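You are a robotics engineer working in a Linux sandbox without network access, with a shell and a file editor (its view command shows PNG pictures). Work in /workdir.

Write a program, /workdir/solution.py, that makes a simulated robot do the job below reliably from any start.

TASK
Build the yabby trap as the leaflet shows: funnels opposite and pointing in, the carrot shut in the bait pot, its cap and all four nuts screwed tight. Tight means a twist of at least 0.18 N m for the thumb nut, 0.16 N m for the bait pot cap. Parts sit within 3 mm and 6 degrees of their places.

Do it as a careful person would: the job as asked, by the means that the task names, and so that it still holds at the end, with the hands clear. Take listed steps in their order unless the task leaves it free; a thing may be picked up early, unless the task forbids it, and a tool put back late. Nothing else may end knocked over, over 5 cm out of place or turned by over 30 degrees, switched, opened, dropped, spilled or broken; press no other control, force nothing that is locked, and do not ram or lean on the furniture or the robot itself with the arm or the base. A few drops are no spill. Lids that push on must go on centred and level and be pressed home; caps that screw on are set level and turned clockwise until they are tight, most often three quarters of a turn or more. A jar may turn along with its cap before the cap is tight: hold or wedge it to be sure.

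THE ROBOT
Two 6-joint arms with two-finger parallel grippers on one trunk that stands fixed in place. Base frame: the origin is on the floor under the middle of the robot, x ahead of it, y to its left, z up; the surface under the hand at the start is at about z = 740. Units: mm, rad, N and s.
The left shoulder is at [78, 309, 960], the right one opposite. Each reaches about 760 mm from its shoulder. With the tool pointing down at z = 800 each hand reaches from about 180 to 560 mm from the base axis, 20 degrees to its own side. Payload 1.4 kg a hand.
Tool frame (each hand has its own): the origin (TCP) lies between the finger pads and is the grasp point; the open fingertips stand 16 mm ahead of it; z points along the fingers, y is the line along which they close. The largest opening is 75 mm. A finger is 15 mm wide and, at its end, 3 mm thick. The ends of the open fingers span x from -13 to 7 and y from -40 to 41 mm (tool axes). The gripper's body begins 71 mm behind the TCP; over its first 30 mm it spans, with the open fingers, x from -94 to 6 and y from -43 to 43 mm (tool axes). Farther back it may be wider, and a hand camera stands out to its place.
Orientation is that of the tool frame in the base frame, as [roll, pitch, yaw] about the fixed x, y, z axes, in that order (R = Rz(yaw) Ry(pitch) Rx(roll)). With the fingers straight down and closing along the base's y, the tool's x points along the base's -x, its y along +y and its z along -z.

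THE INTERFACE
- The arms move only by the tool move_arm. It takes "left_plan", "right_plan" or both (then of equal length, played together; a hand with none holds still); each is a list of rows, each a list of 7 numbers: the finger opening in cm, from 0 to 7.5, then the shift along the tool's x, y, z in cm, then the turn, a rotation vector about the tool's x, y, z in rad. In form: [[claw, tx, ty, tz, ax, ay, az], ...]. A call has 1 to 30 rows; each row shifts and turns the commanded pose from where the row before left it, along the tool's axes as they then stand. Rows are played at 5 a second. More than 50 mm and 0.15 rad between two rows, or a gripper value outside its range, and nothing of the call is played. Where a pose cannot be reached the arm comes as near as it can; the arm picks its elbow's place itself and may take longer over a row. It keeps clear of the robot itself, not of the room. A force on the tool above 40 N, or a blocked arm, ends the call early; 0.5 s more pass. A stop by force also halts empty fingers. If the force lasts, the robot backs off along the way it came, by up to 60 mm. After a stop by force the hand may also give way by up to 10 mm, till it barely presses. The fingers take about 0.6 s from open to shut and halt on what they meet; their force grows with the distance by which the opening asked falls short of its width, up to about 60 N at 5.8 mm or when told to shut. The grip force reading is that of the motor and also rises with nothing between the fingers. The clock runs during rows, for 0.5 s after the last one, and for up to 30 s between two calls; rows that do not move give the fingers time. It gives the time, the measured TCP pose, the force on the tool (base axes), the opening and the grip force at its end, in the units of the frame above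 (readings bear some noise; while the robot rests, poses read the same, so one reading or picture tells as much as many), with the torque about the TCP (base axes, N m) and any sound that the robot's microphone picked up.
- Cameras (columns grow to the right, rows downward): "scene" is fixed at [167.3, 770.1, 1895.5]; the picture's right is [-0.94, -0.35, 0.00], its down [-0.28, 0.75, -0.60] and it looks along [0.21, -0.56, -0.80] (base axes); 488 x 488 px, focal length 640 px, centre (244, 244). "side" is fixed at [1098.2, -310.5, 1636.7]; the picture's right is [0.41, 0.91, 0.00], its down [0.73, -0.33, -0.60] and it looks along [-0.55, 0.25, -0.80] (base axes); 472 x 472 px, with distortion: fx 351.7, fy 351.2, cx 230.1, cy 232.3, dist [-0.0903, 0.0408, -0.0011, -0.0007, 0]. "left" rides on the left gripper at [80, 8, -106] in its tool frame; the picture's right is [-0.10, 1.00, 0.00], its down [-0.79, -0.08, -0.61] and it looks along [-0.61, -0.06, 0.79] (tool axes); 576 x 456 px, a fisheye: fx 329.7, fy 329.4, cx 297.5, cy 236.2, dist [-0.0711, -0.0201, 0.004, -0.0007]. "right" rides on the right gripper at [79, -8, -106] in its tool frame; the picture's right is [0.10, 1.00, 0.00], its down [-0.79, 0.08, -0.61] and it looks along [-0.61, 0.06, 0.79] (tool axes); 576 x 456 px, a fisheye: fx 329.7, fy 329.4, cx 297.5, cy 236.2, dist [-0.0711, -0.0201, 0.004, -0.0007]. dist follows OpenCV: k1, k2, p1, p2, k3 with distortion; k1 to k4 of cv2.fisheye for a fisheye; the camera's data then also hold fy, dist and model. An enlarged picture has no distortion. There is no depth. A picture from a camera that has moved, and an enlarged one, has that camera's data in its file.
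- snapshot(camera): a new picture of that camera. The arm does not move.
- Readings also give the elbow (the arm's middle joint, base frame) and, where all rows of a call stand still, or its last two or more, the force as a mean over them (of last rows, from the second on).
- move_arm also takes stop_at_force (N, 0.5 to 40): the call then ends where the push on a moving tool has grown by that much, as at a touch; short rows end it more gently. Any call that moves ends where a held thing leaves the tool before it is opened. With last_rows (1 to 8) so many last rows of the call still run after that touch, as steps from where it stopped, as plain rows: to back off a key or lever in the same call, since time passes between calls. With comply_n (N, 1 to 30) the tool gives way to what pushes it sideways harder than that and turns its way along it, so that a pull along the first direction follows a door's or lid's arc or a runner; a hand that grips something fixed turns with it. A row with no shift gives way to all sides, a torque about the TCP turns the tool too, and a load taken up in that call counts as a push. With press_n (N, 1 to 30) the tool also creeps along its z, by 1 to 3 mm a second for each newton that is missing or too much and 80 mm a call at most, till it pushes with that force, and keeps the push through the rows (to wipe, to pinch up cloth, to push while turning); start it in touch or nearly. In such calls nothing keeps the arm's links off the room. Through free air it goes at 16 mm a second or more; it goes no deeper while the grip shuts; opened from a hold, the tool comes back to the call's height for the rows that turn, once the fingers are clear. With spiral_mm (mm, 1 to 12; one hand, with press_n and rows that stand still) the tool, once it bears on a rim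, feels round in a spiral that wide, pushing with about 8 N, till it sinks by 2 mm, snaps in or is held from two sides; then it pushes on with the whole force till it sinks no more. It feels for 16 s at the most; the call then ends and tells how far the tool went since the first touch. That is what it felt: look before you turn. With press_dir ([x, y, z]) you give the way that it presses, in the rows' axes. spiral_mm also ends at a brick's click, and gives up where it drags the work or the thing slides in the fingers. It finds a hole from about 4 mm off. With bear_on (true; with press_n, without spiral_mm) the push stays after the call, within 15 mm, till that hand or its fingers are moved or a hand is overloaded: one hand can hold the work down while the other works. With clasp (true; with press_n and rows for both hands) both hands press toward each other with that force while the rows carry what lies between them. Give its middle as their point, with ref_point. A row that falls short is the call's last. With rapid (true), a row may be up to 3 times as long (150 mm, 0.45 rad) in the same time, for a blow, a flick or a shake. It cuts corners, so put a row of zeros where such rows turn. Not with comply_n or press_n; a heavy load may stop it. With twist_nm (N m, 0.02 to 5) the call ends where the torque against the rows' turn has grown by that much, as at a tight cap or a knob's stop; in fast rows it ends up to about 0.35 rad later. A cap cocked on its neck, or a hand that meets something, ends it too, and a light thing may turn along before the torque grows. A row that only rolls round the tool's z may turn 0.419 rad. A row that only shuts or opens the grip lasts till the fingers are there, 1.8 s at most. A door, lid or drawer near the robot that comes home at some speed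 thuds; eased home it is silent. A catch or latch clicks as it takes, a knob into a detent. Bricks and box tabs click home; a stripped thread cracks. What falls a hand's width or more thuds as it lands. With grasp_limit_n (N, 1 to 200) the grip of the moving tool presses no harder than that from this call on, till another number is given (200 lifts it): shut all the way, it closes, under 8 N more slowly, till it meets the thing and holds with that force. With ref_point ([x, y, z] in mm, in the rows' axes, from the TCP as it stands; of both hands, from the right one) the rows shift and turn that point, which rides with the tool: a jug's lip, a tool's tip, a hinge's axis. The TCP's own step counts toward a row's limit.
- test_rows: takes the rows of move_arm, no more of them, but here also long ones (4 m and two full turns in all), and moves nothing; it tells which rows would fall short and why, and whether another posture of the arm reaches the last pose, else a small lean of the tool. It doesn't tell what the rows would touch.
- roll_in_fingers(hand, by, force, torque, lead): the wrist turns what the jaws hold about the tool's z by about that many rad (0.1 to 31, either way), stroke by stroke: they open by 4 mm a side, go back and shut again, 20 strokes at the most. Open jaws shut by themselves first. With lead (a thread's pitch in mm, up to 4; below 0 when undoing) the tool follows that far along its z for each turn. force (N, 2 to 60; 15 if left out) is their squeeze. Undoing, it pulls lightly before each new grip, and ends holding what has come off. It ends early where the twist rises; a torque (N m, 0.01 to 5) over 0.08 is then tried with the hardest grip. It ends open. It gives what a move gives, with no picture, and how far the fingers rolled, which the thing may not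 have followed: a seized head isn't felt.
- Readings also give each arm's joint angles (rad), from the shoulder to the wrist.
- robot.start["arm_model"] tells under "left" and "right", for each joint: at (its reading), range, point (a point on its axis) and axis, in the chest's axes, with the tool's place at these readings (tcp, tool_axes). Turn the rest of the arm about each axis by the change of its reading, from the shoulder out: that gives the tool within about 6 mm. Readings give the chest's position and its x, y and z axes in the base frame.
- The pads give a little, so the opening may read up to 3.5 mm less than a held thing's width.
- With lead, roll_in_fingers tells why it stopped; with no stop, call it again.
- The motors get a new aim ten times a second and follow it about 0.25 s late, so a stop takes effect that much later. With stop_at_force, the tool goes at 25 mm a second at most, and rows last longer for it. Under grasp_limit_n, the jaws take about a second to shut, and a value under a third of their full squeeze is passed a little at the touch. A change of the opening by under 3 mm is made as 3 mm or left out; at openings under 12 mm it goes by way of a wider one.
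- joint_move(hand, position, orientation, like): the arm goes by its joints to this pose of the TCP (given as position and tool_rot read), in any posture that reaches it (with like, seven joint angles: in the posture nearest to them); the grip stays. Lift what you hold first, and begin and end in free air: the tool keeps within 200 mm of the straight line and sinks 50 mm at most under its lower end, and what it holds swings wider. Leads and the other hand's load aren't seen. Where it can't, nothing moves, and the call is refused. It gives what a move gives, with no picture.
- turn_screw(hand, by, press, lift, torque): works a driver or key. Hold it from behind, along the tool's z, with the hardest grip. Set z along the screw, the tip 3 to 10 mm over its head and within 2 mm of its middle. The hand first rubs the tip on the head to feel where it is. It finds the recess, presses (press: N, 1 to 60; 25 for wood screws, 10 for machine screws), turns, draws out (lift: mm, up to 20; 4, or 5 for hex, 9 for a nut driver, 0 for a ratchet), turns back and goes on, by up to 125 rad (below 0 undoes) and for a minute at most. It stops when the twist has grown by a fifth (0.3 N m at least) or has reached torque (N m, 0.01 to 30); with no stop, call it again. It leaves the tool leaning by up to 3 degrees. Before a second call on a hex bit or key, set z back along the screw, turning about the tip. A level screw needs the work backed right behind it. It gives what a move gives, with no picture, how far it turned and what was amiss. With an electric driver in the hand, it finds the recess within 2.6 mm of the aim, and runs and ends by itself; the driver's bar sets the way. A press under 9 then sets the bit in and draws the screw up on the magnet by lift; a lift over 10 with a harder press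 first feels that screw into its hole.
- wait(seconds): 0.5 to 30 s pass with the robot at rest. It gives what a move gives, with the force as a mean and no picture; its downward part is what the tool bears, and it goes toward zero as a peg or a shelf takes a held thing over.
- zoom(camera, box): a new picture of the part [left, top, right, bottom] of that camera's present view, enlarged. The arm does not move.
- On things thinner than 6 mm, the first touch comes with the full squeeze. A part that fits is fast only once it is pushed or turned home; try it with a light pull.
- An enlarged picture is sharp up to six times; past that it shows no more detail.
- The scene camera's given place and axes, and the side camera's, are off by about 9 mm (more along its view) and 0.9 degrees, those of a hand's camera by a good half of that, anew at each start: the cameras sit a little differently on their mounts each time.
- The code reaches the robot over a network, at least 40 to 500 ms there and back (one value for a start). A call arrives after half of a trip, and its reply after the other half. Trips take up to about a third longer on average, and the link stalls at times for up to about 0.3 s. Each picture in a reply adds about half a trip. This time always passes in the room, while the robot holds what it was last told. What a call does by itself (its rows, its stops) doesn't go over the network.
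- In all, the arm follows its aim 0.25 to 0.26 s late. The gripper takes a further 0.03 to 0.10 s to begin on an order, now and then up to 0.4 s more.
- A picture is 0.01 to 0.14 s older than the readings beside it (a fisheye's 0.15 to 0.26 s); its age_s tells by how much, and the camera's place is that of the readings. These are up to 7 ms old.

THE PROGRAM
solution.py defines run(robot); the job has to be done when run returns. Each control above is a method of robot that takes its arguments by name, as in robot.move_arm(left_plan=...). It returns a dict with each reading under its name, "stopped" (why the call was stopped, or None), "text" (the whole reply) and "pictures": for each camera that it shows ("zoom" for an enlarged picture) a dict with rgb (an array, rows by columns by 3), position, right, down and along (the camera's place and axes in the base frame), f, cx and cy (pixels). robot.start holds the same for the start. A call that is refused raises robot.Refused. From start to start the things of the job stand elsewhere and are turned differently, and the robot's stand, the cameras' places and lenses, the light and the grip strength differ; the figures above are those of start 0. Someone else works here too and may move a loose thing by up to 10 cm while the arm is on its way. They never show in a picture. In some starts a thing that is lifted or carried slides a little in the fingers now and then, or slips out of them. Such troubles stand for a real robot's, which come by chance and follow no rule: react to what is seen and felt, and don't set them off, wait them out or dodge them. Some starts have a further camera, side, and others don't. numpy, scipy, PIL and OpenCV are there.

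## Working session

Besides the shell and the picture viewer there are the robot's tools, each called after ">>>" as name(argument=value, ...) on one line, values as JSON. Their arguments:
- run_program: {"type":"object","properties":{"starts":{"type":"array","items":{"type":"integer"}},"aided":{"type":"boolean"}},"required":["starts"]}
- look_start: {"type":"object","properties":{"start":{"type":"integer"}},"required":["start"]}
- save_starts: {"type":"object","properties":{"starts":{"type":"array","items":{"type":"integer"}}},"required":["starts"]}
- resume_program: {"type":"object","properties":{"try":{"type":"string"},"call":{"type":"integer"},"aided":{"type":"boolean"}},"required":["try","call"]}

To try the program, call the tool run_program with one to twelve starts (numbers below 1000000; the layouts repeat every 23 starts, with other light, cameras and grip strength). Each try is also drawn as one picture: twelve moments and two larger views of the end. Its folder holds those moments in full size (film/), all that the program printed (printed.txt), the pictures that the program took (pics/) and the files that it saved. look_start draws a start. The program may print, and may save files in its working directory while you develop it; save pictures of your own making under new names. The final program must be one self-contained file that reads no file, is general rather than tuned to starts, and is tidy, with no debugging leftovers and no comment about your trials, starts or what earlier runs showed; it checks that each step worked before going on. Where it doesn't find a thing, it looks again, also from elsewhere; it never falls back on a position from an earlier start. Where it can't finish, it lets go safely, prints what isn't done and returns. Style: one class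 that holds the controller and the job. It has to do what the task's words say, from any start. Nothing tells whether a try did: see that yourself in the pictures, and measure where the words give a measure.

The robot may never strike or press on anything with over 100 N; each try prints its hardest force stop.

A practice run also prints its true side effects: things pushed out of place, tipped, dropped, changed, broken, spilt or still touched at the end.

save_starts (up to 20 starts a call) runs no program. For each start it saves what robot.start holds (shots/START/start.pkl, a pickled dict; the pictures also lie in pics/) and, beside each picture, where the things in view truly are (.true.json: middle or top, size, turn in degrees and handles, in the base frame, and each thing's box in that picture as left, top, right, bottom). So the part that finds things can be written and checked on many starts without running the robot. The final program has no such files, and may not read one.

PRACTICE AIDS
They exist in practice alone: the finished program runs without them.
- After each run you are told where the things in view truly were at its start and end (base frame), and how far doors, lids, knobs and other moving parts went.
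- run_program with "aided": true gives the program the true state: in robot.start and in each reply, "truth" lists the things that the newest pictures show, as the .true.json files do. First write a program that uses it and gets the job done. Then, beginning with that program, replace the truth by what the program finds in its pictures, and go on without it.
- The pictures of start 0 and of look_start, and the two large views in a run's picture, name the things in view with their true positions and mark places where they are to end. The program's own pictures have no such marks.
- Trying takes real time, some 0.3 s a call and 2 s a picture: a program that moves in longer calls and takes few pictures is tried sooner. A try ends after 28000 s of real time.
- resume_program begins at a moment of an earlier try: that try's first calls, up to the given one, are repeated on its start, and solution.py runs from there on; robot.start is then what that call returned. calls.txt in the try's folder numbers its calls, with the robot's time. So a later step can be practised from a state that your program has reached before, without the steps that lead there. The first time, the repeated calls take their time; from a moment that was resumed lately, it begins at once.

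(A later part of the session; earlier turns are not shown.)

>>> run_program(starts=[364,373,374,361,370,372])

```text
start 364: the program ran to its end; ended at 512 s after 263 calls; force stops 0; side effects: none; picture: runs/053_start364/film.png
truly, at the start (base frame, mm): yabby trap base middle [301.0, 7.0, 811.0], turned -177.0 degrees; corner post middle [362.0, 451.0, 796.0], turned -102.0 degrees; mesh wall middle [556.0, 143.0, 800.0], turned 2.0 degrees; corner post middle [420.0, 386.0, 796.0], turned -99.0 degrees; mesh wall middle [554.0, 197.0, 800.0], turned 2.0 degrees; corner post middle [465.0, 511.0, 796.0], turned -89.0 degrees; funnel wall middle [551.0, 260.0, 800.0], turned 2.0 degrees; corner post middle [354.0, 334.0, 796.0], turned -70.0 degrees; funnel wall middle [550.0, 314.0, 800.0], turned 2.0 degrees; carrot chunk middle [428.0, -336.0, 764.0], turned -105.0 degrees; top rim middle [767.0, -253.0, 764.0], turned -5.0 degrees; thumb nut middle [344.0, -422.0, 746.0], turned 110.0 degrees; thumb nut middle [302.0, -204.0, 746.0], turned 41.0 degrees; thumb nut middle [543.0, -369.0, 746.0], turned -108.0 degrees; thumb nut middle [521.0, -574.0, 746.0], turned -37.0 degrees; bait pot cap middle [497.0, -134.0, 752.0], turned -16.0 degrees
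truly, at the end (base frame, mm): yabby trap base middle [301.0, 7.0, 811.0], turned -177.0 degrees; corner post middle [362.0, 451.0, 796.0], turned -102.0 degrees; mesh wall middle [556.0, 143.0, 800.0], turned 2.0 degrees; corner post middle [420.0, 386.0, 796.0], turned -99.0 degrees; mesh wall middle [554.0, 197.0, 800.0], turned 2.0 degrees; corner post middle [465.0, 511.0, 796.0], turned -89.0 degrees; funnel wall middle [551.0, 260.0, 800.0], turned 2.0 degrees; corner post middle [354.0, 334.0, 796.0], turned -70.0 degrees; funnel wall middle [550.0, 314.0, 800.0], turned 2.0 degrees; carrot chunk middle [428.0, -336.0, 764.0], turned -105.0 degrees; top rim middle [767.0, -253.0, 764.0], turned -5.0 degrees; thumb nut middle [336.0, -421.0, 746.0], turned -9.0 degrees; thumb nut middle [341.0, -262.0, 746.0], turned -77.0 degrees; thumb nut middle [543.0, -369.0, 746.0], turned -108.0 degrees; thumb nut middle [521.0, -574.0, 746.0], turned -37.0 degrees; bait pot cap middle [497.0, -134.0, 752.0], turned -16.0 degrees

TEST 2: found tilt 0; hub 0.61; Setback: the nut lies upside down.
found tilt 180; hub 0.02; hub 0.02; hub 0.03; hub 0.02; 
TEST 1: found tilt 90; hub 0.01; hub 0.03; hub 0.03; hub 0.03; 
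TEST 1: found tilt 90; hub 0.01; hub 0.02; hub 0.03; hub 0.02; 263

start 373: the program ran to its end; ended at 609 s after 325 calls; force stops 0; side effects: none; picture: runs/053_start373/film.png
truly, at the start (base frame, mm): yabby trap base middle [602.0, 49.0, 811.0], turned -96.0 degrees; corner post middle [605.0, 546.0, 796.0], turned -99.0 degrees; mesh wall middle [485.0, 238.0, 800.0], turned 1.0 degrees; corner post middle [452.0, 489.0, 796.0], turned -122.0 degrees; mesh wall middle [484.0, 292.0, 800.0], turned 1.0 degrees; corner post middle [675.0, 458.0, 796.0], turned -99.0 degrees; funnel wall middle [482.0, 355.0, 800.0], turned 1.0 degrees; corner post middle [665.0, 374.0, 796.0], turned -88.0 degrees; funnel wall middle [481.0, 409.0, 800.0], turned 1.0 degrees; carrot chunk middle [407.0, -459.0, 764.0], turned -143.0 degrees; top rim middle [632.0, -261.0, 764.0], turned -99.0 degrees; thumb nut middle [354.0, -55.0, 746.0], turned -68.0 degrees; thumb nut middle [275.0, -283.0, 746.0], turned 133.0 degrees; thumb nut middle [328.0, -266.0, 746.0], turned -25.0 degrees; thumb nut middle [420.0, -136.0, 746.0], turned 14.0 degrees; bait pot cap middle [550.0, -496.0, 752.0], turned 33.0 degrees
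truly, at the end (base frame, mm): yabby trap base middle [602.0, 49.0, 811.0], turned -96.0 degrees; corner post middle [605.0, 546.0, 796.0], turned -99.0 degrees; mesh wall middle [485.0, 238.0, 800.0], turned 1.0 degrees; corner post middle [452.0, 489.0, 796.0], turned -122.0 degrees; mesh wall middle [484.0, 292.0, 800.0], turned 1.0 degrees; corner post middle [675.0, 458.0, 796.0], turned -99.0 degrees; funnel wall middle [482.0, 355.0, 800.0], turned 1.0 degrees; corner post middle [665.0, 374.0, 796.0], turned -88.0 degrees; funnel wall middle [481.0, 409.0, 800.0], turned 1.0 degrees; carrot chunk middle [407.0, -459.0, 764.0], turned -143.0 degrees; top rim middle [632.0, -261.0, 764.0], turned -99.0 degrees; thumb nut middle [321.0, -43.0, 746.0], turned 1.0 degrees; thumb nut middle [275.0, -283.0, 746.0], turned 133.0 degrees; thumb nut middle [377.0, -243.0, 746.0], turned -63.0 degrees; thumb nut middle [420.0, -136.0, 746.0], turned 14.0 degrees; bait pot cap middle [550.0, -496.0, 752.0], turned 33.0 degrees

TEST 2: found tilt 0; hub 0.64; Setback: the nut lies upside down.
found tilt 180; hub 0.02; hub 0.04; hub 0.05; Setback: the nut slipped out of the fingers.
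found tilt 0; hub 0.02; hub 0.03; hub 0.02; 
TEST 1: found tilt 90; hub 0.36; hub 0.42; Setback: the nut lies upside down.
found tilt 180; hub 0.02; hub 0.04; hub 0.05; hub 0.03; 
TEST 1: found tilt 90; hub 0.65; Setback: the nut lies upside down.
found tilt 180; hub 0.03; hub 0.03; hub 0.04; hub 0.03; 325

start 374: the program ran to its end; ended at 574 s after 338 calls; force stops 0; side effects: none; picture: runs/053_start374/film.png
truly, at the start (base frame, mm): yabby trap base middle [583.0, 15.0, 811.0], turned -91.0 degrees; corner post middle [438.0, 491.0, 796.0], turned -123.0 degrees; mesh wall middle [565.0, 194.0, 800.0], turned 0.0 degrees; corner post middle [422.0, 372.0, 796.0], turned -116.0 degrees; mesh wall middle [565.0, 248.0, 800.0], turned 0.0 degrees; corner post middle [485.0, 441.0, 796.0], turned -64.0 degrees; funnel wall middle [566.0, 311.0, 800.0], turned 0.0 degrees; corner post middle [414.0, 280.0, 796.0], turned -55.0 degrees; funnel wall middle [566.0, 365.0, 800.0], turned 0.0 degrees; carrot chunk middle [538.0, -314.0, 764.0], turned 155.0 degrees; top rim middle [719.0, -310.0, 764.0], turned -97.0 degrees; thumb nut middle [334.0, -155.0, 746.0], turned -2.0 degrees; thumb nut middle [417.0, -84.0, 746.0], turned 126.0 degrees; thumb nut middle [323.0, -413.0, 746.0], turned 98.0 degrees; thumb nut middle [378.0, -310.0, 746.0], turned 19.0 degrees; bait pot cap middle [392.0, -546.0, 752.0], turned -72.0 degrees
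truly, at the end (base frame, mm): yabby trap base middle [583.0, 15.0, 811.0], turned -91.0 degrees; corner post middle [438.0, 491.0, 796.0], turned -123.0 degrees; mesh wall middle [565.0, 194.0, 800.0], turned 0.0 degrees; corner post middle [422.0, 372.0, 796.0], turned -116.0 degrees; mesh wall middle [565.0, 248.0, 800.0], turned 0.0 degrees; corner post middle [485.0, 441.0, 796.0], turned -64.0 degrees; funnel wall middle [566.0, 311.0, 800.0], turned 0.0 degrees; corner post middle [414.0, 280.0, 796.0], turned -55.0 degrees; funnel wall middle [566.0, 365.0, 800.0], turned 0.0 degrees; carrot chunk middle [538.0, -314.0, 764.0], turned 155.0 degrees; top rim middle [719.0, -310.0, 764.0], turned -97.0 degrees; thumb nut middle [331.0, -189.0, 746.0], turned 129.0 degrees; thumb nut middle [417.0, -84.0, 746.0], turned 126.0 degrees; thumb nut middle [323.0, -413.0, 746.0], turned 98.0 degrees; thumb nut middle [368.0, -310.0, 746.0], turned -160.0 degrees; bait pot cap middle [392.0, -546.0, 752.0], turned -72.0 degrees

TEST 2: found tilt 0; hub 0.47; Setback: the nut lies upside down.
found tilt 180; Setback: the nut slipped out of the fingers.
found tilt 0; hub 0.45; Setback: the nut lies upside down.
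found tilt 180; 
TEST 1: found tilt 90; hub 0.45; Setback: the nut lies upside down.
found tilt 180; hub 0.02; hub 0.02; hub 0.05; hub 0.07; hub 0.04; 
TEST 1: found tilt 90; hub 0.26; hub 0.57; Setback: the nut lies upside down.
found tilt 180; hub 0.02; hub 0.05; hub 0.06; hub 0.04; 338

start 361: the program ran to its end; ended at 428 s after 243 calls; force stops 0; side effects: none; picture: runs/053_start361/film.png
truly, at the start (base frame, mm): yabby trap base middle [623.0, -22.0, 811.0], turned -84.0 degrees; corner post middle [618.0, 429.0, 796.0], turned -73.0 degrees; mesh wall middle [557.0, 175.0, 800.0], turned 12.0 degrees; corner post middle [374.0, 409.0, 796.0], turned -99.0 degrees; mesh wall middle [546.0, 227.0, 800.0], turned 12.0 degrees; corner post middle [569.0, 480.0, 796.0], turned -84.0 degrees; funnel wall middle [532.0, 289.0, 800.0], turned 12.0 degrees; corner post middle [427.0, 431.0, 796.0], turned -77.0 degrees; funnel wall middle [521.0, 342.0, 800.0], turned 12.0 degrees; carrot chunk middle [476.0, -499.0, 764.0], turned -89.0 degrees; top rim middle [669.0, -311.0, 764.0], turned 180.0 degrees; thumb nut middle [334.0, 80.0, 746.0], turned 10.0 degrees; thumb nut middle [626.0, -583.0, 746.0], turned 155.0 degrees; thumb nut middle [501.0, -255.0, 746.0], turned -56.0 degrees; thumb nut middle [418.0, -22.0, 746.0], turned 1.0 degrees; bait pot cap middle [370.0, -159.0, 752.0], turned -62.0 degrees
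truly, at the end (base frame, mm): yabby trap base middle [623.0, -22.0, 811.0], turned -84.0 degrees; corner post middle [618.0, 429.0, 796.0], turned -73.0 degrees; mesh wall middle [557.0, 175.0, 800.0], turned 12.0 degrees; corner post middle [374.0, 409.0, 796.0], turned -99.0 degrees; mesh wall middle [546.0, 227.0, 800.0], turned 12.0 degrees; corner post middle [569.0, 480.0, 796.0], turned -84.0 degrees; funnel wall middle [532.0, 289.0, 800.0], turned 12.0 degrees; corner post middle [427.0, 431.0, 796.0], turned -77.0 degrees; funnel wall middle [521.0, 342.0, 800.0], turned 12.0 degrees; carrot chunk middle [476.0, -499.0, 764.0], turned -89.0 degrees; top rim middle [669.0, -311.0, 764.0], turned 180.0 degrees; thumb nut middle [334.0, 80.0, 746.0], turned 10.0 degrees; thumb nut middle [626.0, -583.0, 746.0], turned 155.0 degrees; thumb nut middle [433.0, -281.0, 746.0], turned 20.0 degrees; thumb nut middle [314.0, -40.0, 746.0], turned -175.0 degrees; bait pot cap middle [370.0, -159.0, 752.0], turned -62.0 degrees

TEST 2: found tilt 0; hub 0.48; Setback: the nut lies upside down.
found tilt 180; hub 0.02; hub 0.04; hub 0.05; hub 0.05; hub 0.04; 
TEST 1: found tilt 90; hub 0.03; hub 0.04; hub 0.05; hub 0.04; 
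TEST 1: found tilt 90; hub 0.04; hub 0.04; hub 0.05; hub 0.04; 243

start 370: the program ran to its end; ended at 401 s after 256 calls; force stops 0; side effects: none; picture: runs/053_start370/film.png
truly, at the start (base frame, mm): yabby trap base middle [610.0, 52.0, 811.0], turned -97.0 degrees; corner post middle [351.0, 443.0, 796.0], turned -120.0 degrees; mesh wall middle [556.0, 237.0, 800.0], turned 4.0 degrees; corner post middle [391.0, 382.0, 796.0], turned -98.0 degrees; mesh wall middle [552.0, 291.0, 800.0], turned 4.0 degrees; corner post middle [443.0, 519.0, 796.0], turned -52.0 degrees; funnel wall middle [548.0, 354.0, 800.0], turned 4.0 degrees; corner post middle [661.0, 483.0, 796.0], turned -82.0 degrees; funnel wall middle [544.0, 407.0, 800.0], turned 4.0 degrees; carrot chunk middle [493.0, -367.0, 764.0], turned 157.0 degrees; top rim middle [740.0, -278.0, 764.0], turned -17.0 degrees; thumb nut middle [504.0, -247.0, 746.0], turned 36.0 degrees; thumb nut middle [368.0, -115.0, 746.0], turned 107.0 degrees; thumb nut middle [248.0, -197.0, 746.0], turned 43.0 degrees; thumb nut middle [517.0, -525.0, 746.0], turned 108.0 degrees; bait pot cap middle [365.0, -267.0, 752.0], turned -46.0 degrees
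truly, at the end (base frame, mm): yabby trap base middle [610.0, 52.0, 811.0], turned -97.0 degrees; corner post middle [351.0, 443.0, 796.0], turned -120.0 degrees; mesh wall middle [556.0, 237.0, 800.0], turned 4.0 degrees; corner post middle [391.0, 382.0, 796.0], turned -98.0 degrees; mesh wall middle [552.0, 291.0, 800.0], turned 4.0 degrees; corner post middle [443.0, 519.0, 796.0], turned -52.0 degrees; funnel wall middle [548.0, 354.0, 800.0], turned 4.0 degrees; corner post middle [661.0, 483.0, 796.0], turned -82.0 degrees; funnel wall middle [544.0, 407.0, 800.0], turned 4.0 degrees; carrot chunk middle [493.0, -367.0, 764.0], turned 157.0 degrees; top rim middle [740.0, -278.0, 764.0], turned -17.0 degrees; thumb nut middle [504.0, -247.0, 746.0], turned 36.0 degrees; thumb nut middle [356.0, -120.0, 752.0], turned 154.0 degrees; thumb nut middle [255.0, -161.0, 746.0], turned -23.0 degrees; thumb nut middle [517.0, -525.0, 746.0], turned 108.0 degrees; bait pot cap middle [365.0, -267.0, 752.0], turned -46.0 degrees

TEST 2: found tilt 0; hub 0.45; Setback: the nut lies upside down.
found tilt 180; hub 0.03; hub 0.06; hub 0.07; hub 0.05; 
TEST 1: found tilt 90; hub 0.73; Setback: the nut lies upside down.
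found tilt 180; hub 0.04; hub 0.07; hub 0.07; hub 0.04; 
TEST 1: found tilt 90; Setback: the nut has toppled where it cannot be righted.
found tilt 90; Setback: the nut has toppled where it cannot be righted.
found tilt 90; Setback: the nut has toppled where it cannot be righted.
found tilt 90; Setback: the nut has toppled where it cannot be righted.
found tilt 90; Setback: the nut has toppled where it cannot be righted.
found tilt 90; Setback: the nut has toppled where it cannot be righted.
found tilt 90; Setback: the nut has toppled where it cannot be righted.
found tilt 90; Setback: the nut has toppled where it cannot be righted.
FAILED the nut has toppled where it cannot be righted
256

start 372: the program ran to its end; ended at 587 s after 267 calls; force stops 0; side effects: none; picture: runs/053_start372/film.png
truly, at the start (base frame, mm): yabby trap base middle [606.0, -49.0, 811.0], turned -89.0 degrees; corner post middle [521.0, 467.0, 796.0], turned -111.0 degrees; mesh wall middle [494.0, 129.0, 800.0], turned -1.0 degrees; corner post middle [418.0, 389.0, 796.0], turned -115.0 degrees; mesh wall middle [495.0, 183.0, 800.0], turned -1.0 degrees; corner post middle [670.0, 317.0, 796.0], turned -111.0 degrees; funnel wall middle [497.0, 246.0, 800.0], turned -1.0 degrees; corner post middle [479.0, 369.0, 796.0], turned -51.0 degrees; funnel wall middle [498.0, 300.0, 800.0], turned -1.0 degrees; carrot chunk middle [533.0, -380.0, 764.0], turned 58.0 degrees; top rim middle [771.0, -362.0, 764.0], turned -178.0 degrees; thumb nut middle [478.0, -237.0, 746.0], turned -108.0 degrees; thumb nut middle [343.0, -131.0, 746.0], turned -6.0 degrees; thumb nut middle [427.0, -232.0, 746.0], turned 114.0 degrees; thumb nut middle [457.0, -523.0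, 746.0], turned 138.0 degrees; bait pot cap middle [394.0, -373.0, 752.0], turned 146.0 degrees
truly, at the end (base frame, mm): yabby trap base middle [606.0, -49.0, 811.0], turned -89.0 degrees; corner post middle [521.0, 467.0, 796.0], turned -111.0 degrees; mesh wall middle [494.0, 129.0, 800.0], turned -1.0 degrees; corner post middle [418.0, 389.0, 796.0], turned -115.0 degrees; mesh wall middle [495.0, 183.0, 800.0], turned -1.0 degrees; corner post middle [670.0, 317.0, 796.0], turned -111.0 degrees; funnel wall middle [497.0, 246.0, 800.0], turned -1.0 degrees; corner post middle [479.0, 369.0, 796.0], turned -51.0 degrees; funnel wall middle [498.0, 300.0, 800.0], turned -1.0 degrees; carrot chunk middle [533.0, -380.0, 764.0], turned 58.0 degrees; top rim middle [771.0, -362.0, 764.0], turned -178.0 degrees; thumb nut middle [478.0, -237.0, 746.0], turned -108.0 degrees; thumb nut middle [349.0, -140.0, 746.0], turned -85.0 degrees; thumb nut middle [329.0, -259.0, 746.0], turned -107.0 degrees; thumb nut middle [457.0, -523.0, 746.0], turned 138.0 degrees; bait pot cap middle [394.0, -373.0, 752.0], turned 146.0 degrees

TEST 2: found tilt 0; hub 0.70; Setback: the nut lies upside down.
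found tilt 180; hub 0.01; hub 0.02; hub 0.03; hub 0.02; 
TEST 1: found tilt 90; hub 0.19; hub 0.49; Setback: the nut lies upside down.
found tilt 180; hub 0.01; hub 0.02; hub 0.03; hub 0.02; 
TEST 1: found tilt 90; hub 0.02; hub 0.02; hub 0.03; hub 0.02; 267
```

```bash
cd /workdir; grep -v "fit \| root " runs/053_start374/log.txt | grep "TEST\|turn_over\|SETBACK\|take nut\|put_down\|HUB\|set_aside\|confirm" | awk '$1>95 && $1<215' | cut -c1-170; echo; grep -v "fit \| root " runs/053_start370/log.txt | grep "TEST\|turn_over\|SETBACK\|take nut\|put_down\|HUB\|set_aside\|confirm" | tail -48 | head -22 | cut -c1-170; ls runs/053_start370/*.pkl
```

```text
  98  162    HUB 0.45
  98  162   < take SETBACK the nut lies upside down
  98  162  < set_aside SETBACK the nut lies upside down
 100  162   > turn_over nut@421,-302
 100  162    > take nut@421,-302 choice(right tilt 148 at [-5.7  0.  -7.1] goal P(415 -297 755 y150 t80) cost 18.29)
 106  178    > put_down right P(415 -297 755 y150 t80)
 114  192   < turn_over None cpu 4
 114  192   > turn_over nut@410,-296
 114  192    > take nut@410,-296 choice(right tilt 95 at [-9.1  0.   0.2] goal P(414 -301 753 y10 t90) cost 16.37)
 121  204    > put_down right P(414 -301 753 y10 t90)
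 129  215   > turn_over nut@411,-303
 129  215    > take nut@411,-303 choice(right tilt 95 at [-9.1  0.   0.2] goal P(414 -299 753 y-12 t90) cost 16.34)
 135  223    > put_down right P(414 -299 753 y-12 t90)
 143  233   > turn_over nut@409,-298
 143  233    > take nut@409,-298 choice(right tilt 95 at [-9.1  0.   0.2] goal P(394 -300 753 y0 t90) cost 16.32)
 150  243    > put_down right P(394 -300 753 y0 t90)
 158  252  > set_aside nut@389,-300 A(1, 4, 4)
 158  252  < set_aside False 
 159  252  TEST 1
 159  252  > turn_over nut@340,-145
 159  252   > take nut@340,-145 choice(right tilt 130 at [-6.3  0.  -6.6] goal P(340 -154 755 y90 t80) cost 18.39)
 165  268   > put_down right P(340 -154 755 y90 t80)
 173  281  < turn_over None cpu 5
 175  287    > confirm side nut@342,-150 [340.50 -164.50 747.00] 0.00 0.00
 176  287    < confirm True 
 178  287   > turn_over nut@343,-149
 178  287    > take nut@343,-149 choice(right tilt 37 at [-6.3  0.  18.9] goal P(341 -160 742 y148 t9) cost 2.43)
 184  301    > put_down right P(341 -160 742 y148 t9)
 193  317     HUB 0.45
 193  317    < put_down SETBACK the nut lies upside down
 193  317   < turn_over SETBACK the nut lies upside down
 193  317  < recheck SETBACK the nut lies upside down
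 195  317   > turn_over nut@340,-160
 195  317    > take nut@340,-160 choice(right tilt 153 at [-5.   0.  -7.5] goal P(340 -166 755 y-92 t80) cost 18.33)
 202  336    > put_down right P(340 -166 755 y-92 t80)
 211  350   < turn_over None cpu 5
 211  350   > turn_over nut@389,-301
 211  350    > take nut@389,-301 choice(right tilt 73 at [-8.3  0.  16.1] goal P(399 -298 744 y-45 t20) cost 4.34)

 175  285   < turn_over SETBACK the nut lies upside down
 175  285  < recheck SETBACK the nut lies upside down
 177  285   > turn_over nut@259,-161
 177  285    > take nut@259,-161 choice(right tilt 132 at [-6.   0.  -6.8] goal P(260 -154 755 y91 t80) cost 18.46)
 184  303    > put_down right P(260 -154 755 y91 t80)
 192  315   < turn_over None cpu 6
 192  315   > turn_over nut@260,-152
 192  315    > take nut@260,-152 choice(right tilt 37 at [-6.3  0.  18.9] goal P(260 -159 742 y-110 t9) cost 2.47)
 199  329    > put_down right P(260 -159 742 y-110 t9)
 207  341     HUB 0.04
 207  341  > set_aside nut@260,-158 A(1, 4, 4)
 207  341   > take nut@260,-158 choice(right tilt 0 at [-1.   0.3 19. ] goal P(260 -160 740 y-133 t0) cost 0.97)
 209  343    HUB 0.07
 211  346    HUB 0.07
 213  349   > put_down right P(260 -160 740 y-133 t0)
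 221  358    HUB 0.04
 221  358  < set_aside True 
 222  358  TEST 1
 222  358  > turn_over nut@360,-118
 222  358   > take nut@360,-118 choice(right tilt 153 at [-5.   0.  -7.5] goal P(357 -125 755 y-117 t80) cost 18.47)
 228  372   > put_down right P(357 -125 755 y-117 t80)
 237  386  < turn_over None cpu 4
runs/053_start370/s139.pkl
runs/053_start370/s221.pkl
runs/053_start370/s256.pkl
runs/053_start370/s53.pkl
```

```bash
cd /workdir; ls; wc -l src/*; cat src/e_handle.py
```

```text
pics
runs
shots
solution.py
src
start0
tools
v
   546 src/a_geometry.py
   400 src/b_vision.py
   472 src/c_core.py
   207 src/d_find.py
   295 src/e_handle.py
   295 src/f_fit.py
   148 src/g_job.py
  2363 total

    # -------------------------------------------------------------- taking and leaving parts

    def rest(self, hand):
        return self.travel(hand, shift(255, 390 * SIDE[hand], 1010) @ spin(1, -0.15) @ DOWN)

    def make_way(self, hand, tools):
        """Sends the other arm to rest if it stands near the hand's coming poses."""
        other = OTHER[hand]
        coming = self.balls(hand, self.reach(hand, np.array(tools))[0], rough_hand_balls(hand, 75))
        standing = self.balls(other, self.true_joints(other), rough_hand_balls(other, 75))
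        if self.arms[other].load is None and room_to_balls(standing, coming).min() < 50:
            self.rest(other)

    def go(self, hand, goal, *then):
        """Travels to a pose, with the other arm out of the way."""
        self.make_way(hand, [goal, *then])
        if not (self.travel(hand, goal) or self.rest(OTHER[hand]) and self.travel(hand, goal)):
            raise Setback(f"the {hand} arm found no way")

    def ease(self, hand, tools):
        """How comfortable the worst of a series of tool poses (first axis) is; negative if out of reach."""
        return np.minimum(self.reach(hand, tools)[1].min(0), 0.45)

    @staticmethod
    def stages(hold, tool):
        """The tool's poses for taking a part: near it, nearer, on it and lifted."""
        return np.array([tool @ shift(z=-BACK_OFF), tool @ shift(z=-BACK_OFF / 2), tool, shift(z=hold.lift) @ tool])

    def choose_grasp(self, part, hold, goals, rise, costs=0.0):
        """The best hand, grasp and goal for taking a part to one of some goals, or None."""
        usable = np.any([above_table(hand, hold.opening, self.pose(part) @ hold.grasps) for hand in SIDE], 0)
        ways, choices = hold.grasps[usable], []
        taking, placed = self.stages(hold, self.pose(part) @ ways), goals[:, None] @ ways
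        placing = np.array([placed, shift(z=rise) @ placed, placed @ shift(z=-BACK_OFF / 2)])
        blind = room_between(self.solids([part]), carry_balls(taking[2], SIGHT)) < 0
        for hand in SIDE:
            (at_part, part_ease), (at_goal, goal_ease) = self.reach(hand, taking), self.reach(hand, placing)
            part_ease, goal_ease = part_ease.min(0).clip(0, 0.45), goal_ease.min(0).clip(0, 0.45)
            cost = (hold.costs[usable] + 6 * blind + np.reshape(costs, (-1, 1)) + 0.05 / (part_ease + 0.03)
                    + 0.1 / (goal_ease + 0.03) + strain(at_part).max(0) + strain(at_goal).max(0))
            good = (part_ease > 0.02) & (goal_ease > 0.06) & above_table(hand, hold.opening, placed)
            ranks = np.where(good, cost, np.inf).argsort(0).argsort(0)
            good &= above_table(hand, hold.opening, taking[2]) & (ranks < 4)
            room, found = self.room_check(hand, [part], hold.opening, grasping=True), 0
            for goal, grasp in np.argwhere(good)[np.argsort(cost[good])]:
                rooms = room(np.vstack([at_part[:, grasp], at_goal[:, goal, grasp]]))
                if rooms.min() > 1:
                    choices.append(SimpleNamespace(hand=hand, hold=hold, grasp=ways[grasp], goal=goals[goal],
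                                                   cost=cost[goal, grasp] + 3 / rooms[:4].min() + 3 / rooms[4:].min()))
                    found += 1
                if found == 24:
                    break
        return min(choices, default=None, key=lambda choice: choice.cost)

    def settle(self, hand, goal, within=1.2, tries=2):
        """Slides to a pose until the pads stand there."""
        for _ in range(tries):
            self.slide(hand, goal)
            if length(carry(self.tool(hand), PAD) - carry(goal, PAD))[0] < within:
                break

    def see(self, hand, part):
        """Measures a part in a close picture of it; from low down, glare takes the colour off a nut's top."""
        picture = self.close_up(hand, self.outline(part))
        nut = part.kind == "nut" and hand in SIDE
        seen = self.track(picture, part, STRAY) or nut and self.measure(picture, part, 0.3)
        if seen and nut and part.strayed and self.pose(part)[2, 2] > 0.9:
            if hub_shows(picture, self.relation(self.cameras[hand], part)[0]):
                self.rebase(part, None, self.pose(part) @ tilted("nut", PI), [1e-4, 1e-4, 1e-4, 3, 3, 0.05])
                raise Setback("the nut lies upside down")
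        return seen

    def view(self, hand, bodies, target, distances, keep_clear=()):
        """Takes a hand's camera to where it learns most about bodies, clear of some poses of the other hand."""
        other = OTHER[hand]
        tools, joints = self.viewpoints(hand, target, distances)
        for tool in keep_clear:
            coming = self.balls(other, self.reach(other, tool)[0], rough_hand_balls(other, 40))
            good = room_to_balls(coming, self.balls(hand, joints, rough_hand_balls(hand, 75))) > 25
            tools, joints = tools[good], joints[good]
        few = self.random.permutation(len(tools))[:45]
        merit = [sum(self.insight(hand, tools[k], body) for body in bodies)
                 - length((joints[k] - self.true_joints(hand)) * LEVERS) / 400 for k in few]
        self.arms[hand].claw = 75.0
        return any(self.travel(hand, tools[k]) for k in few[np.argsort(merit)[::-1][:4]])

    def take(self, part, choice):
        """Closes a hand on a part, after a look from near it and another from between the fingers."""
        hand, hold, grasp = choice.hand, choice.hold, choice.grasp
        arm = self.arms[hand]
        arm.claw, arm.hold = hold.opening, hold
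        self.go(hand, *self.stages(hold, self.pose(part) @ grasp))
        for _ in range(3):
            if not self.see(hand, part):
                setback = self.lose(part, "is not where it was")
                self.look(hand)
                raise setback
            off = twist(inverse(self.tool(hand)) @ self.pose(part) @ grasp)
            if length(off[3:] / [3, 2, 3]) < 1:
                break
            if off[5] > BACK_OFF / 2 and abs(off[4]) > 6:
                self.settle(hand, self.pose(part) @ grasp @ shift(z=-off[5]), 2)
            self.settle(hand, self.pose(part) @ grasp, 2)
        self.grip(hand, 0.0, grasp_limit_n=hold.squeeze)
        if abs(arm.gap - hold.width) > min(4, 0.6 * hold.width):
            raise self.lose(part, "was missed by the fingers")
        off = twist(inverse(self.tool(hand)) @ self.pose(part) @ grasp) * [0, 1, 0, 1, 0, 1]
        local = motion(off) @ inverse(grasp)
        sigmas = np.multiply(GRIPPED, SQUAT if part.kind in ROUND else 1)
        self.rebase(part, arm.tool, local, sigmas, inverse(local) @ shift(*PAD[0]))
        arm.load = part

    def pick(self, part, choice):
        self.take(part, choice)
        self.slide(choice.hand, shift(z=choice.hold.lift) @ self.tool(choice.hand))

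    def holder(self, part):
        return next((hand for hand, arm in self.arms.items() if arm.load is part), None)

    def holding_at(self, hand, pose):
        """The tool's pose that puts its load at a pose."""
        return pose @ inverse(self.arms[hand].load.local)

    def release(self, hand):
        """Stops pressing, opens the fingers and backs off as far as the joints allow."""
        arm = self.arms[hand]
        self.slide(hand, self.tool(hand), free=False, rest=0)
        arm.load = None
        self.grip(hand, arm.hold.opening, grasp_limit_n=200)
        arm.claw = min(arm.claw, arm.gap + 1)
        aways = self.tool(hand) @ shift(z=-BACK_OFF * np.array([1, 0.75, 0.5]))
        self.slide(hand, aways[np.minimum(self.reach(hand, aways)[1], 0).argmax()], step=18, rest=0)

    def leave_on_table(self, hand, doubt):
        """Lets go of a load that touches the table, and measures it where it comes to rest."""
        part = self.arms[hand].load
        pose, turn = self.pose(part), 1e-4 if part.kind in ROUND else doubt / 100
        posture, yaw = tilted(part.kind, PI * (pose[2, 2] < 0)), heading(pose)
        if abs(pose[2, 2]) < 0.5:
            posture, yaw, turn = tilted(part.kind, PI / 2), math.atan2(pose[1, 2], pose[0, 2]), 0.1
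        place = on_table(*(pose @ inverse(posture))[:2, 3], yaw)
        self.rebase(part, None, place @ posture, [1e-4, 1e-4, turn, doubt, doubt, 0.05], inverse(posture))
        self.release(hand)
        if not self.see(hand, part):
            raise self.lose(part, "is not where it was left")

    def put_down(self, hand, spot):
        """Sets the load gently on a spot of the table."""
        part = self.arms[hand].load
        self.go(hand, self.holding_at(hand, shift(z=self.arms[hand].hold.lift) @ spot), self.holding_at(hand, spot))
        self.see_load(self.picture(hand), part)
        self.slide(hand, self.holding_at(hand, shift(z=4) @ spot), step=8)
        path = self.reach(hand, self.holding_at(hand, shift(z=[2, 0]) @ spot))[0]
        self.follow(hand, path, free=False, push=self.giving(hand, path, (0, 0, -1 - part.shape.weight), PAD[0]))
        self.leave_on_table(hand, 3)

    def free_spots(self, part, keep_clear, turns=(0.0,), shared=False):
        """Good spots for a part on the table, off the poses that the base or the rim will pass, and their costs.

        They lie in the reach of one hand or, if they are shared, of both.
        """
        pose, balls = self.pose(part), part.shape.balls[::len(part.shape.balls) // 120 + 1]
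        least_depth, least_room = (-40, 20) if part.kind == "rim" else (45, 40)
        spots = on_table(*np.mgrid[0:720:20, -660:661:20].reshape(2, -1, 1), heading(pose) + np.array(turns))
        spots = spots.reshape(-1, 4, 4)
        depth = self.table_depth[cell_of(carry(spots, balls[:, :3]))].min(1)
        spots, depth = spots[depth > least_depth], depth[depth > least_depth]
        outs = [out_from(hand, spots) for hand in SIDE]
        out = np.max(outs, 0) - 150 if shared else np.min(outs, 0)
        solids = self.solids([part]) + [(way @ SQUARE[0], SQUARE[1]) for way in keep_clear]
        solids.append((keep_clear[-1] @ SQUARE[0], SQUARE[1] + least_room - 20))
        room = room_between(solids, carry_balls(spots, balls), 90.0)
        costs = (length(spots[:, :2, 3] - pose[:2, 3]) / 300 + np.maximum(np.abs(out - 310) - 70, 0) / 80
                 + ((90 - room) / 45) ** 2 + np.maximum(-depth, 0) / 20)
        best = [k for k in np.argsort(costs) if room[k] > least_room][:60 * len(turns):3]
        return spots[best], costs[best]

    def put_away(self, hand):
        """Sets the load down on a free spot that suits the way it is held."""
        spots, costs = self.free_spots(self.arms[hand].load, self.pose(self.base)[None])
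        spots = spots[:, None] @ spin(2, ALL_ROUND)
        joints, margin = self.reach(hand, self.holding_at(hand, spots))
        room = self.room_check(hand, grasping=True)(joints)
        costs = costs[:, None] + 0.3 / margin.clip(0.001, 0.45) + 20 / room.clip(0.1, 30)
        self.put_down(hand, spots[np.unravel_index(costs.argmin(), costs.shape)])

    def set_aside(self, part, keep_clear, shared=False):
        """Moves a part to a free spot within easy reach; tells whether there is a way to do so."""
        turns = np.arange(-2, 3) * (0.2 if part.kind == "rim" else 0.4)
        spots, costs = self.free_spots(part, keep_clear, turns, shared)
        for hold in (HOLDS[part.kind], by_the_tips(HOLDS[part.kind])) if len(spots) else ():
            choice = self.choose_grasp(part, hold, spots, hold.lift, costs)
            if choice is not None:
                self.pick(part, choice)
                self.put_down(choice.hand, choice.goal)
                return True
        return False

    def turn_over(self, part):
        """Sets a toppled part down in a free place, as nearly upright as the hand can.

        A post or the carrot may stand on whichever end suits the hand; a nut has to stand on its hub.
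        """
        pose, tilts = self.pose(part), np.array(TOPPLING[part.kind][2])
        alike = [pose, pose @ tilted(part.kind, PI)]
        if part.kind == "nut":
            alike = pose @ spin(2, ALL_ROUND[:12 if pose[2, 2] < -0.7 else 1:2])
        spots, costs = (found[:8] for found in self.free_spots(part, self.pose(self.base)[None]))
        goals = (spots[:, None, None] @ spin(2, ALL_ROUND[::2, None]) @ [tilted(part.kind, tilt) for tilt in tilts])
        costs = np.broadcast_to(costs[:, None, None] + 10 * tilts, goals.shape[:3])
        choices = []
        for local, hold in itertools.product(alike, RIGHTING[part.kind]):
            part.local = local
            choices.append((self.choose_grasp(part, hold, goals.reshape(-1, 4, 4), hold.lift, costs.ravel()), local))
        choice, part.local = min(choices, key=lambda pair: pair[0].cost if pair[0] else np.inf)
        if choice is None:
            raise Setback(f"the {part.kind} has toppled where it cannot be righted")
        self.pick(part, choice)
        self.put_down(choice.hand, choice.goal)

    def plan_haul(self, part, goals, costs):
        """The best way for the base or the rim to one of some goals, and the parts that have to go first."""
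        others = [other for other in self.parts if other.known and other is not part and other.parent is not self.base]
        balls = [carry_balls(self.pose(other), other.shape.balls[other.shape.balls[:, 2] < 25]) for other in others]
        start, best = self.pose(part), (np.inf, None, None)
        for k, bend in itertools.product(np.argsort(costs), (0.0, 0.25, 0.45)):
            if costs[k] > best[0]:
                break
            way = goals[k][:2, 3] - start[:2, 3]
            corner = shift(*way * [bend, -bend]) @ between(start, goals[k], 2)[0]
            poses = np.vstack([[start], between(start, corner, 10), between(corner, goals[k], 10)])
            cost, blockers = costs[k] + bend, []
            for other, filling in zip(others, balls):
                room = room_between([SQUARE], carry_balls(inverse(poses), filling), 60.0)
                touched = room.min() < min(12, room[0] - 2) or room[-1] < 12
                if other.kind in HOLDS and other.parent is None and other is not self.base:
                    blocks = touched or other.kind != "rim" and room[-1] < 55
                    blockers += [other] * bool(blocks)
                    cost += blocks * (3 if other.kind == "rim" else 0.5)
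                else:
                    cost += np.inf if touched else 3 / max(room[4:].min(), 3)
            if cost < best[0]:
                best = cost, poses, blockers
        if best[1] is None:
            raise Setback(f"there is no way to draw the {part.kind} nearer")
        return best[1:]

    def haul(self, part, hold, goals, costs):
        """Clears a way and draws the base or the rim over the table to one of some goals."""
        for _ in self.parts:
            self.recheck()
            poses, blockers = self.plan_haul(part, goals, costs)
            if not any(self.set_aside(blocker, poses) for blocker in blockers):
                break
        choice = self.choose_grasp(part, hold, poses[-1:], 0)
        if blockers or choice is None:
            raise Setback(f"the {part.kind} cannot be drawn nearer")
        hand, friction = choice.hand, 2.0
        self.make_way(hand, poses @ choice.grasp)
        self.take(part, choice)
        for count, place in enumerate([*poses[2::2], poses[-1], poses[-1]]):
            if count in (3, 6, 8):
                self.track(self.picture(hand), part, (0.002, 0.002, 0.02, 0.7, 0.7, 0.3))
            goal = self.holding_at(hand, place)
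            goal[2, 3] = self.tool(hand)[2, 3] + np.clip(goal[2, 3] - self.tool(hand)[2, 3], -3, 3)
            way = (goal - self.tool(hand))[:3, 3] * [1, 1, 0]
            if length(way) > 5:
                path = self.reach(hand, between(self.tool(hand), goal, 4))[0]
                way /= length(way)
                if self.follow(hand, path, rest=0, free=False, push=self.giving(hand, path, friction * way, PAD[0])):
                    break
                friction = np.clip(friction + 0.12 * (goal - self.tool(hand))[:3, 3] @ way, 0, 14)
        self.leave_on_table(hand, 8)

    def choose_hand_over(self, part, goals, rise):
        """How to pick a wall so that the other hand, which gets it turned round, can take it to one of some goals."""
        give, take, choices = HOLDS["give wall"], HOLDS["take wall"], []
        for giver, way in itertools.product(SIDE, (0, 1)):
            at_part = self.ease(giver, self.stages(give, self.pose(part) @ give.grasps[way]))
            at_goal = self.ease(OTHER[giver], np.array([goals, shift(z=rise) @ goals]) @ take.grasps[1 - way])
            choices.append(SimpleNamespace(hand=giver, hold=give, grasp=give.grasps[way], goal=goals[at_goal.argmax()],
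                                           cost=-min(at_part, at_goal.max())))
        return min((choice for choice in choices if choice.cost < -0.03), default=None, key=lambda choice: choice.cost)

    def hand_over(self, giver):
        """Passes a wall from hand to hand over the trap."""
        part, take, taker = self.arms[giver].load, HOLDS["take wall"], OTHER[giver]
        station = shift(200, 30 * SIDE[giver], TABLE + ROD_TOP + 25) @ spin(2, -1.31 * SIDE[giver])
        self.go(giver, station @ HOLDS["give wall"].grasps[0])
        if self.view(taker, [part], self.outline(part).mean(0), (200, 300)):
            self.see_load(self.picture(taker), part)
        far_end = int(inverse(part.local)[0, 3] < 0)
        self.take(part, SimpleNamespace(hand=taker, hold=take, grasp=take.grasps[far_end]))
        self.release(giver)
```

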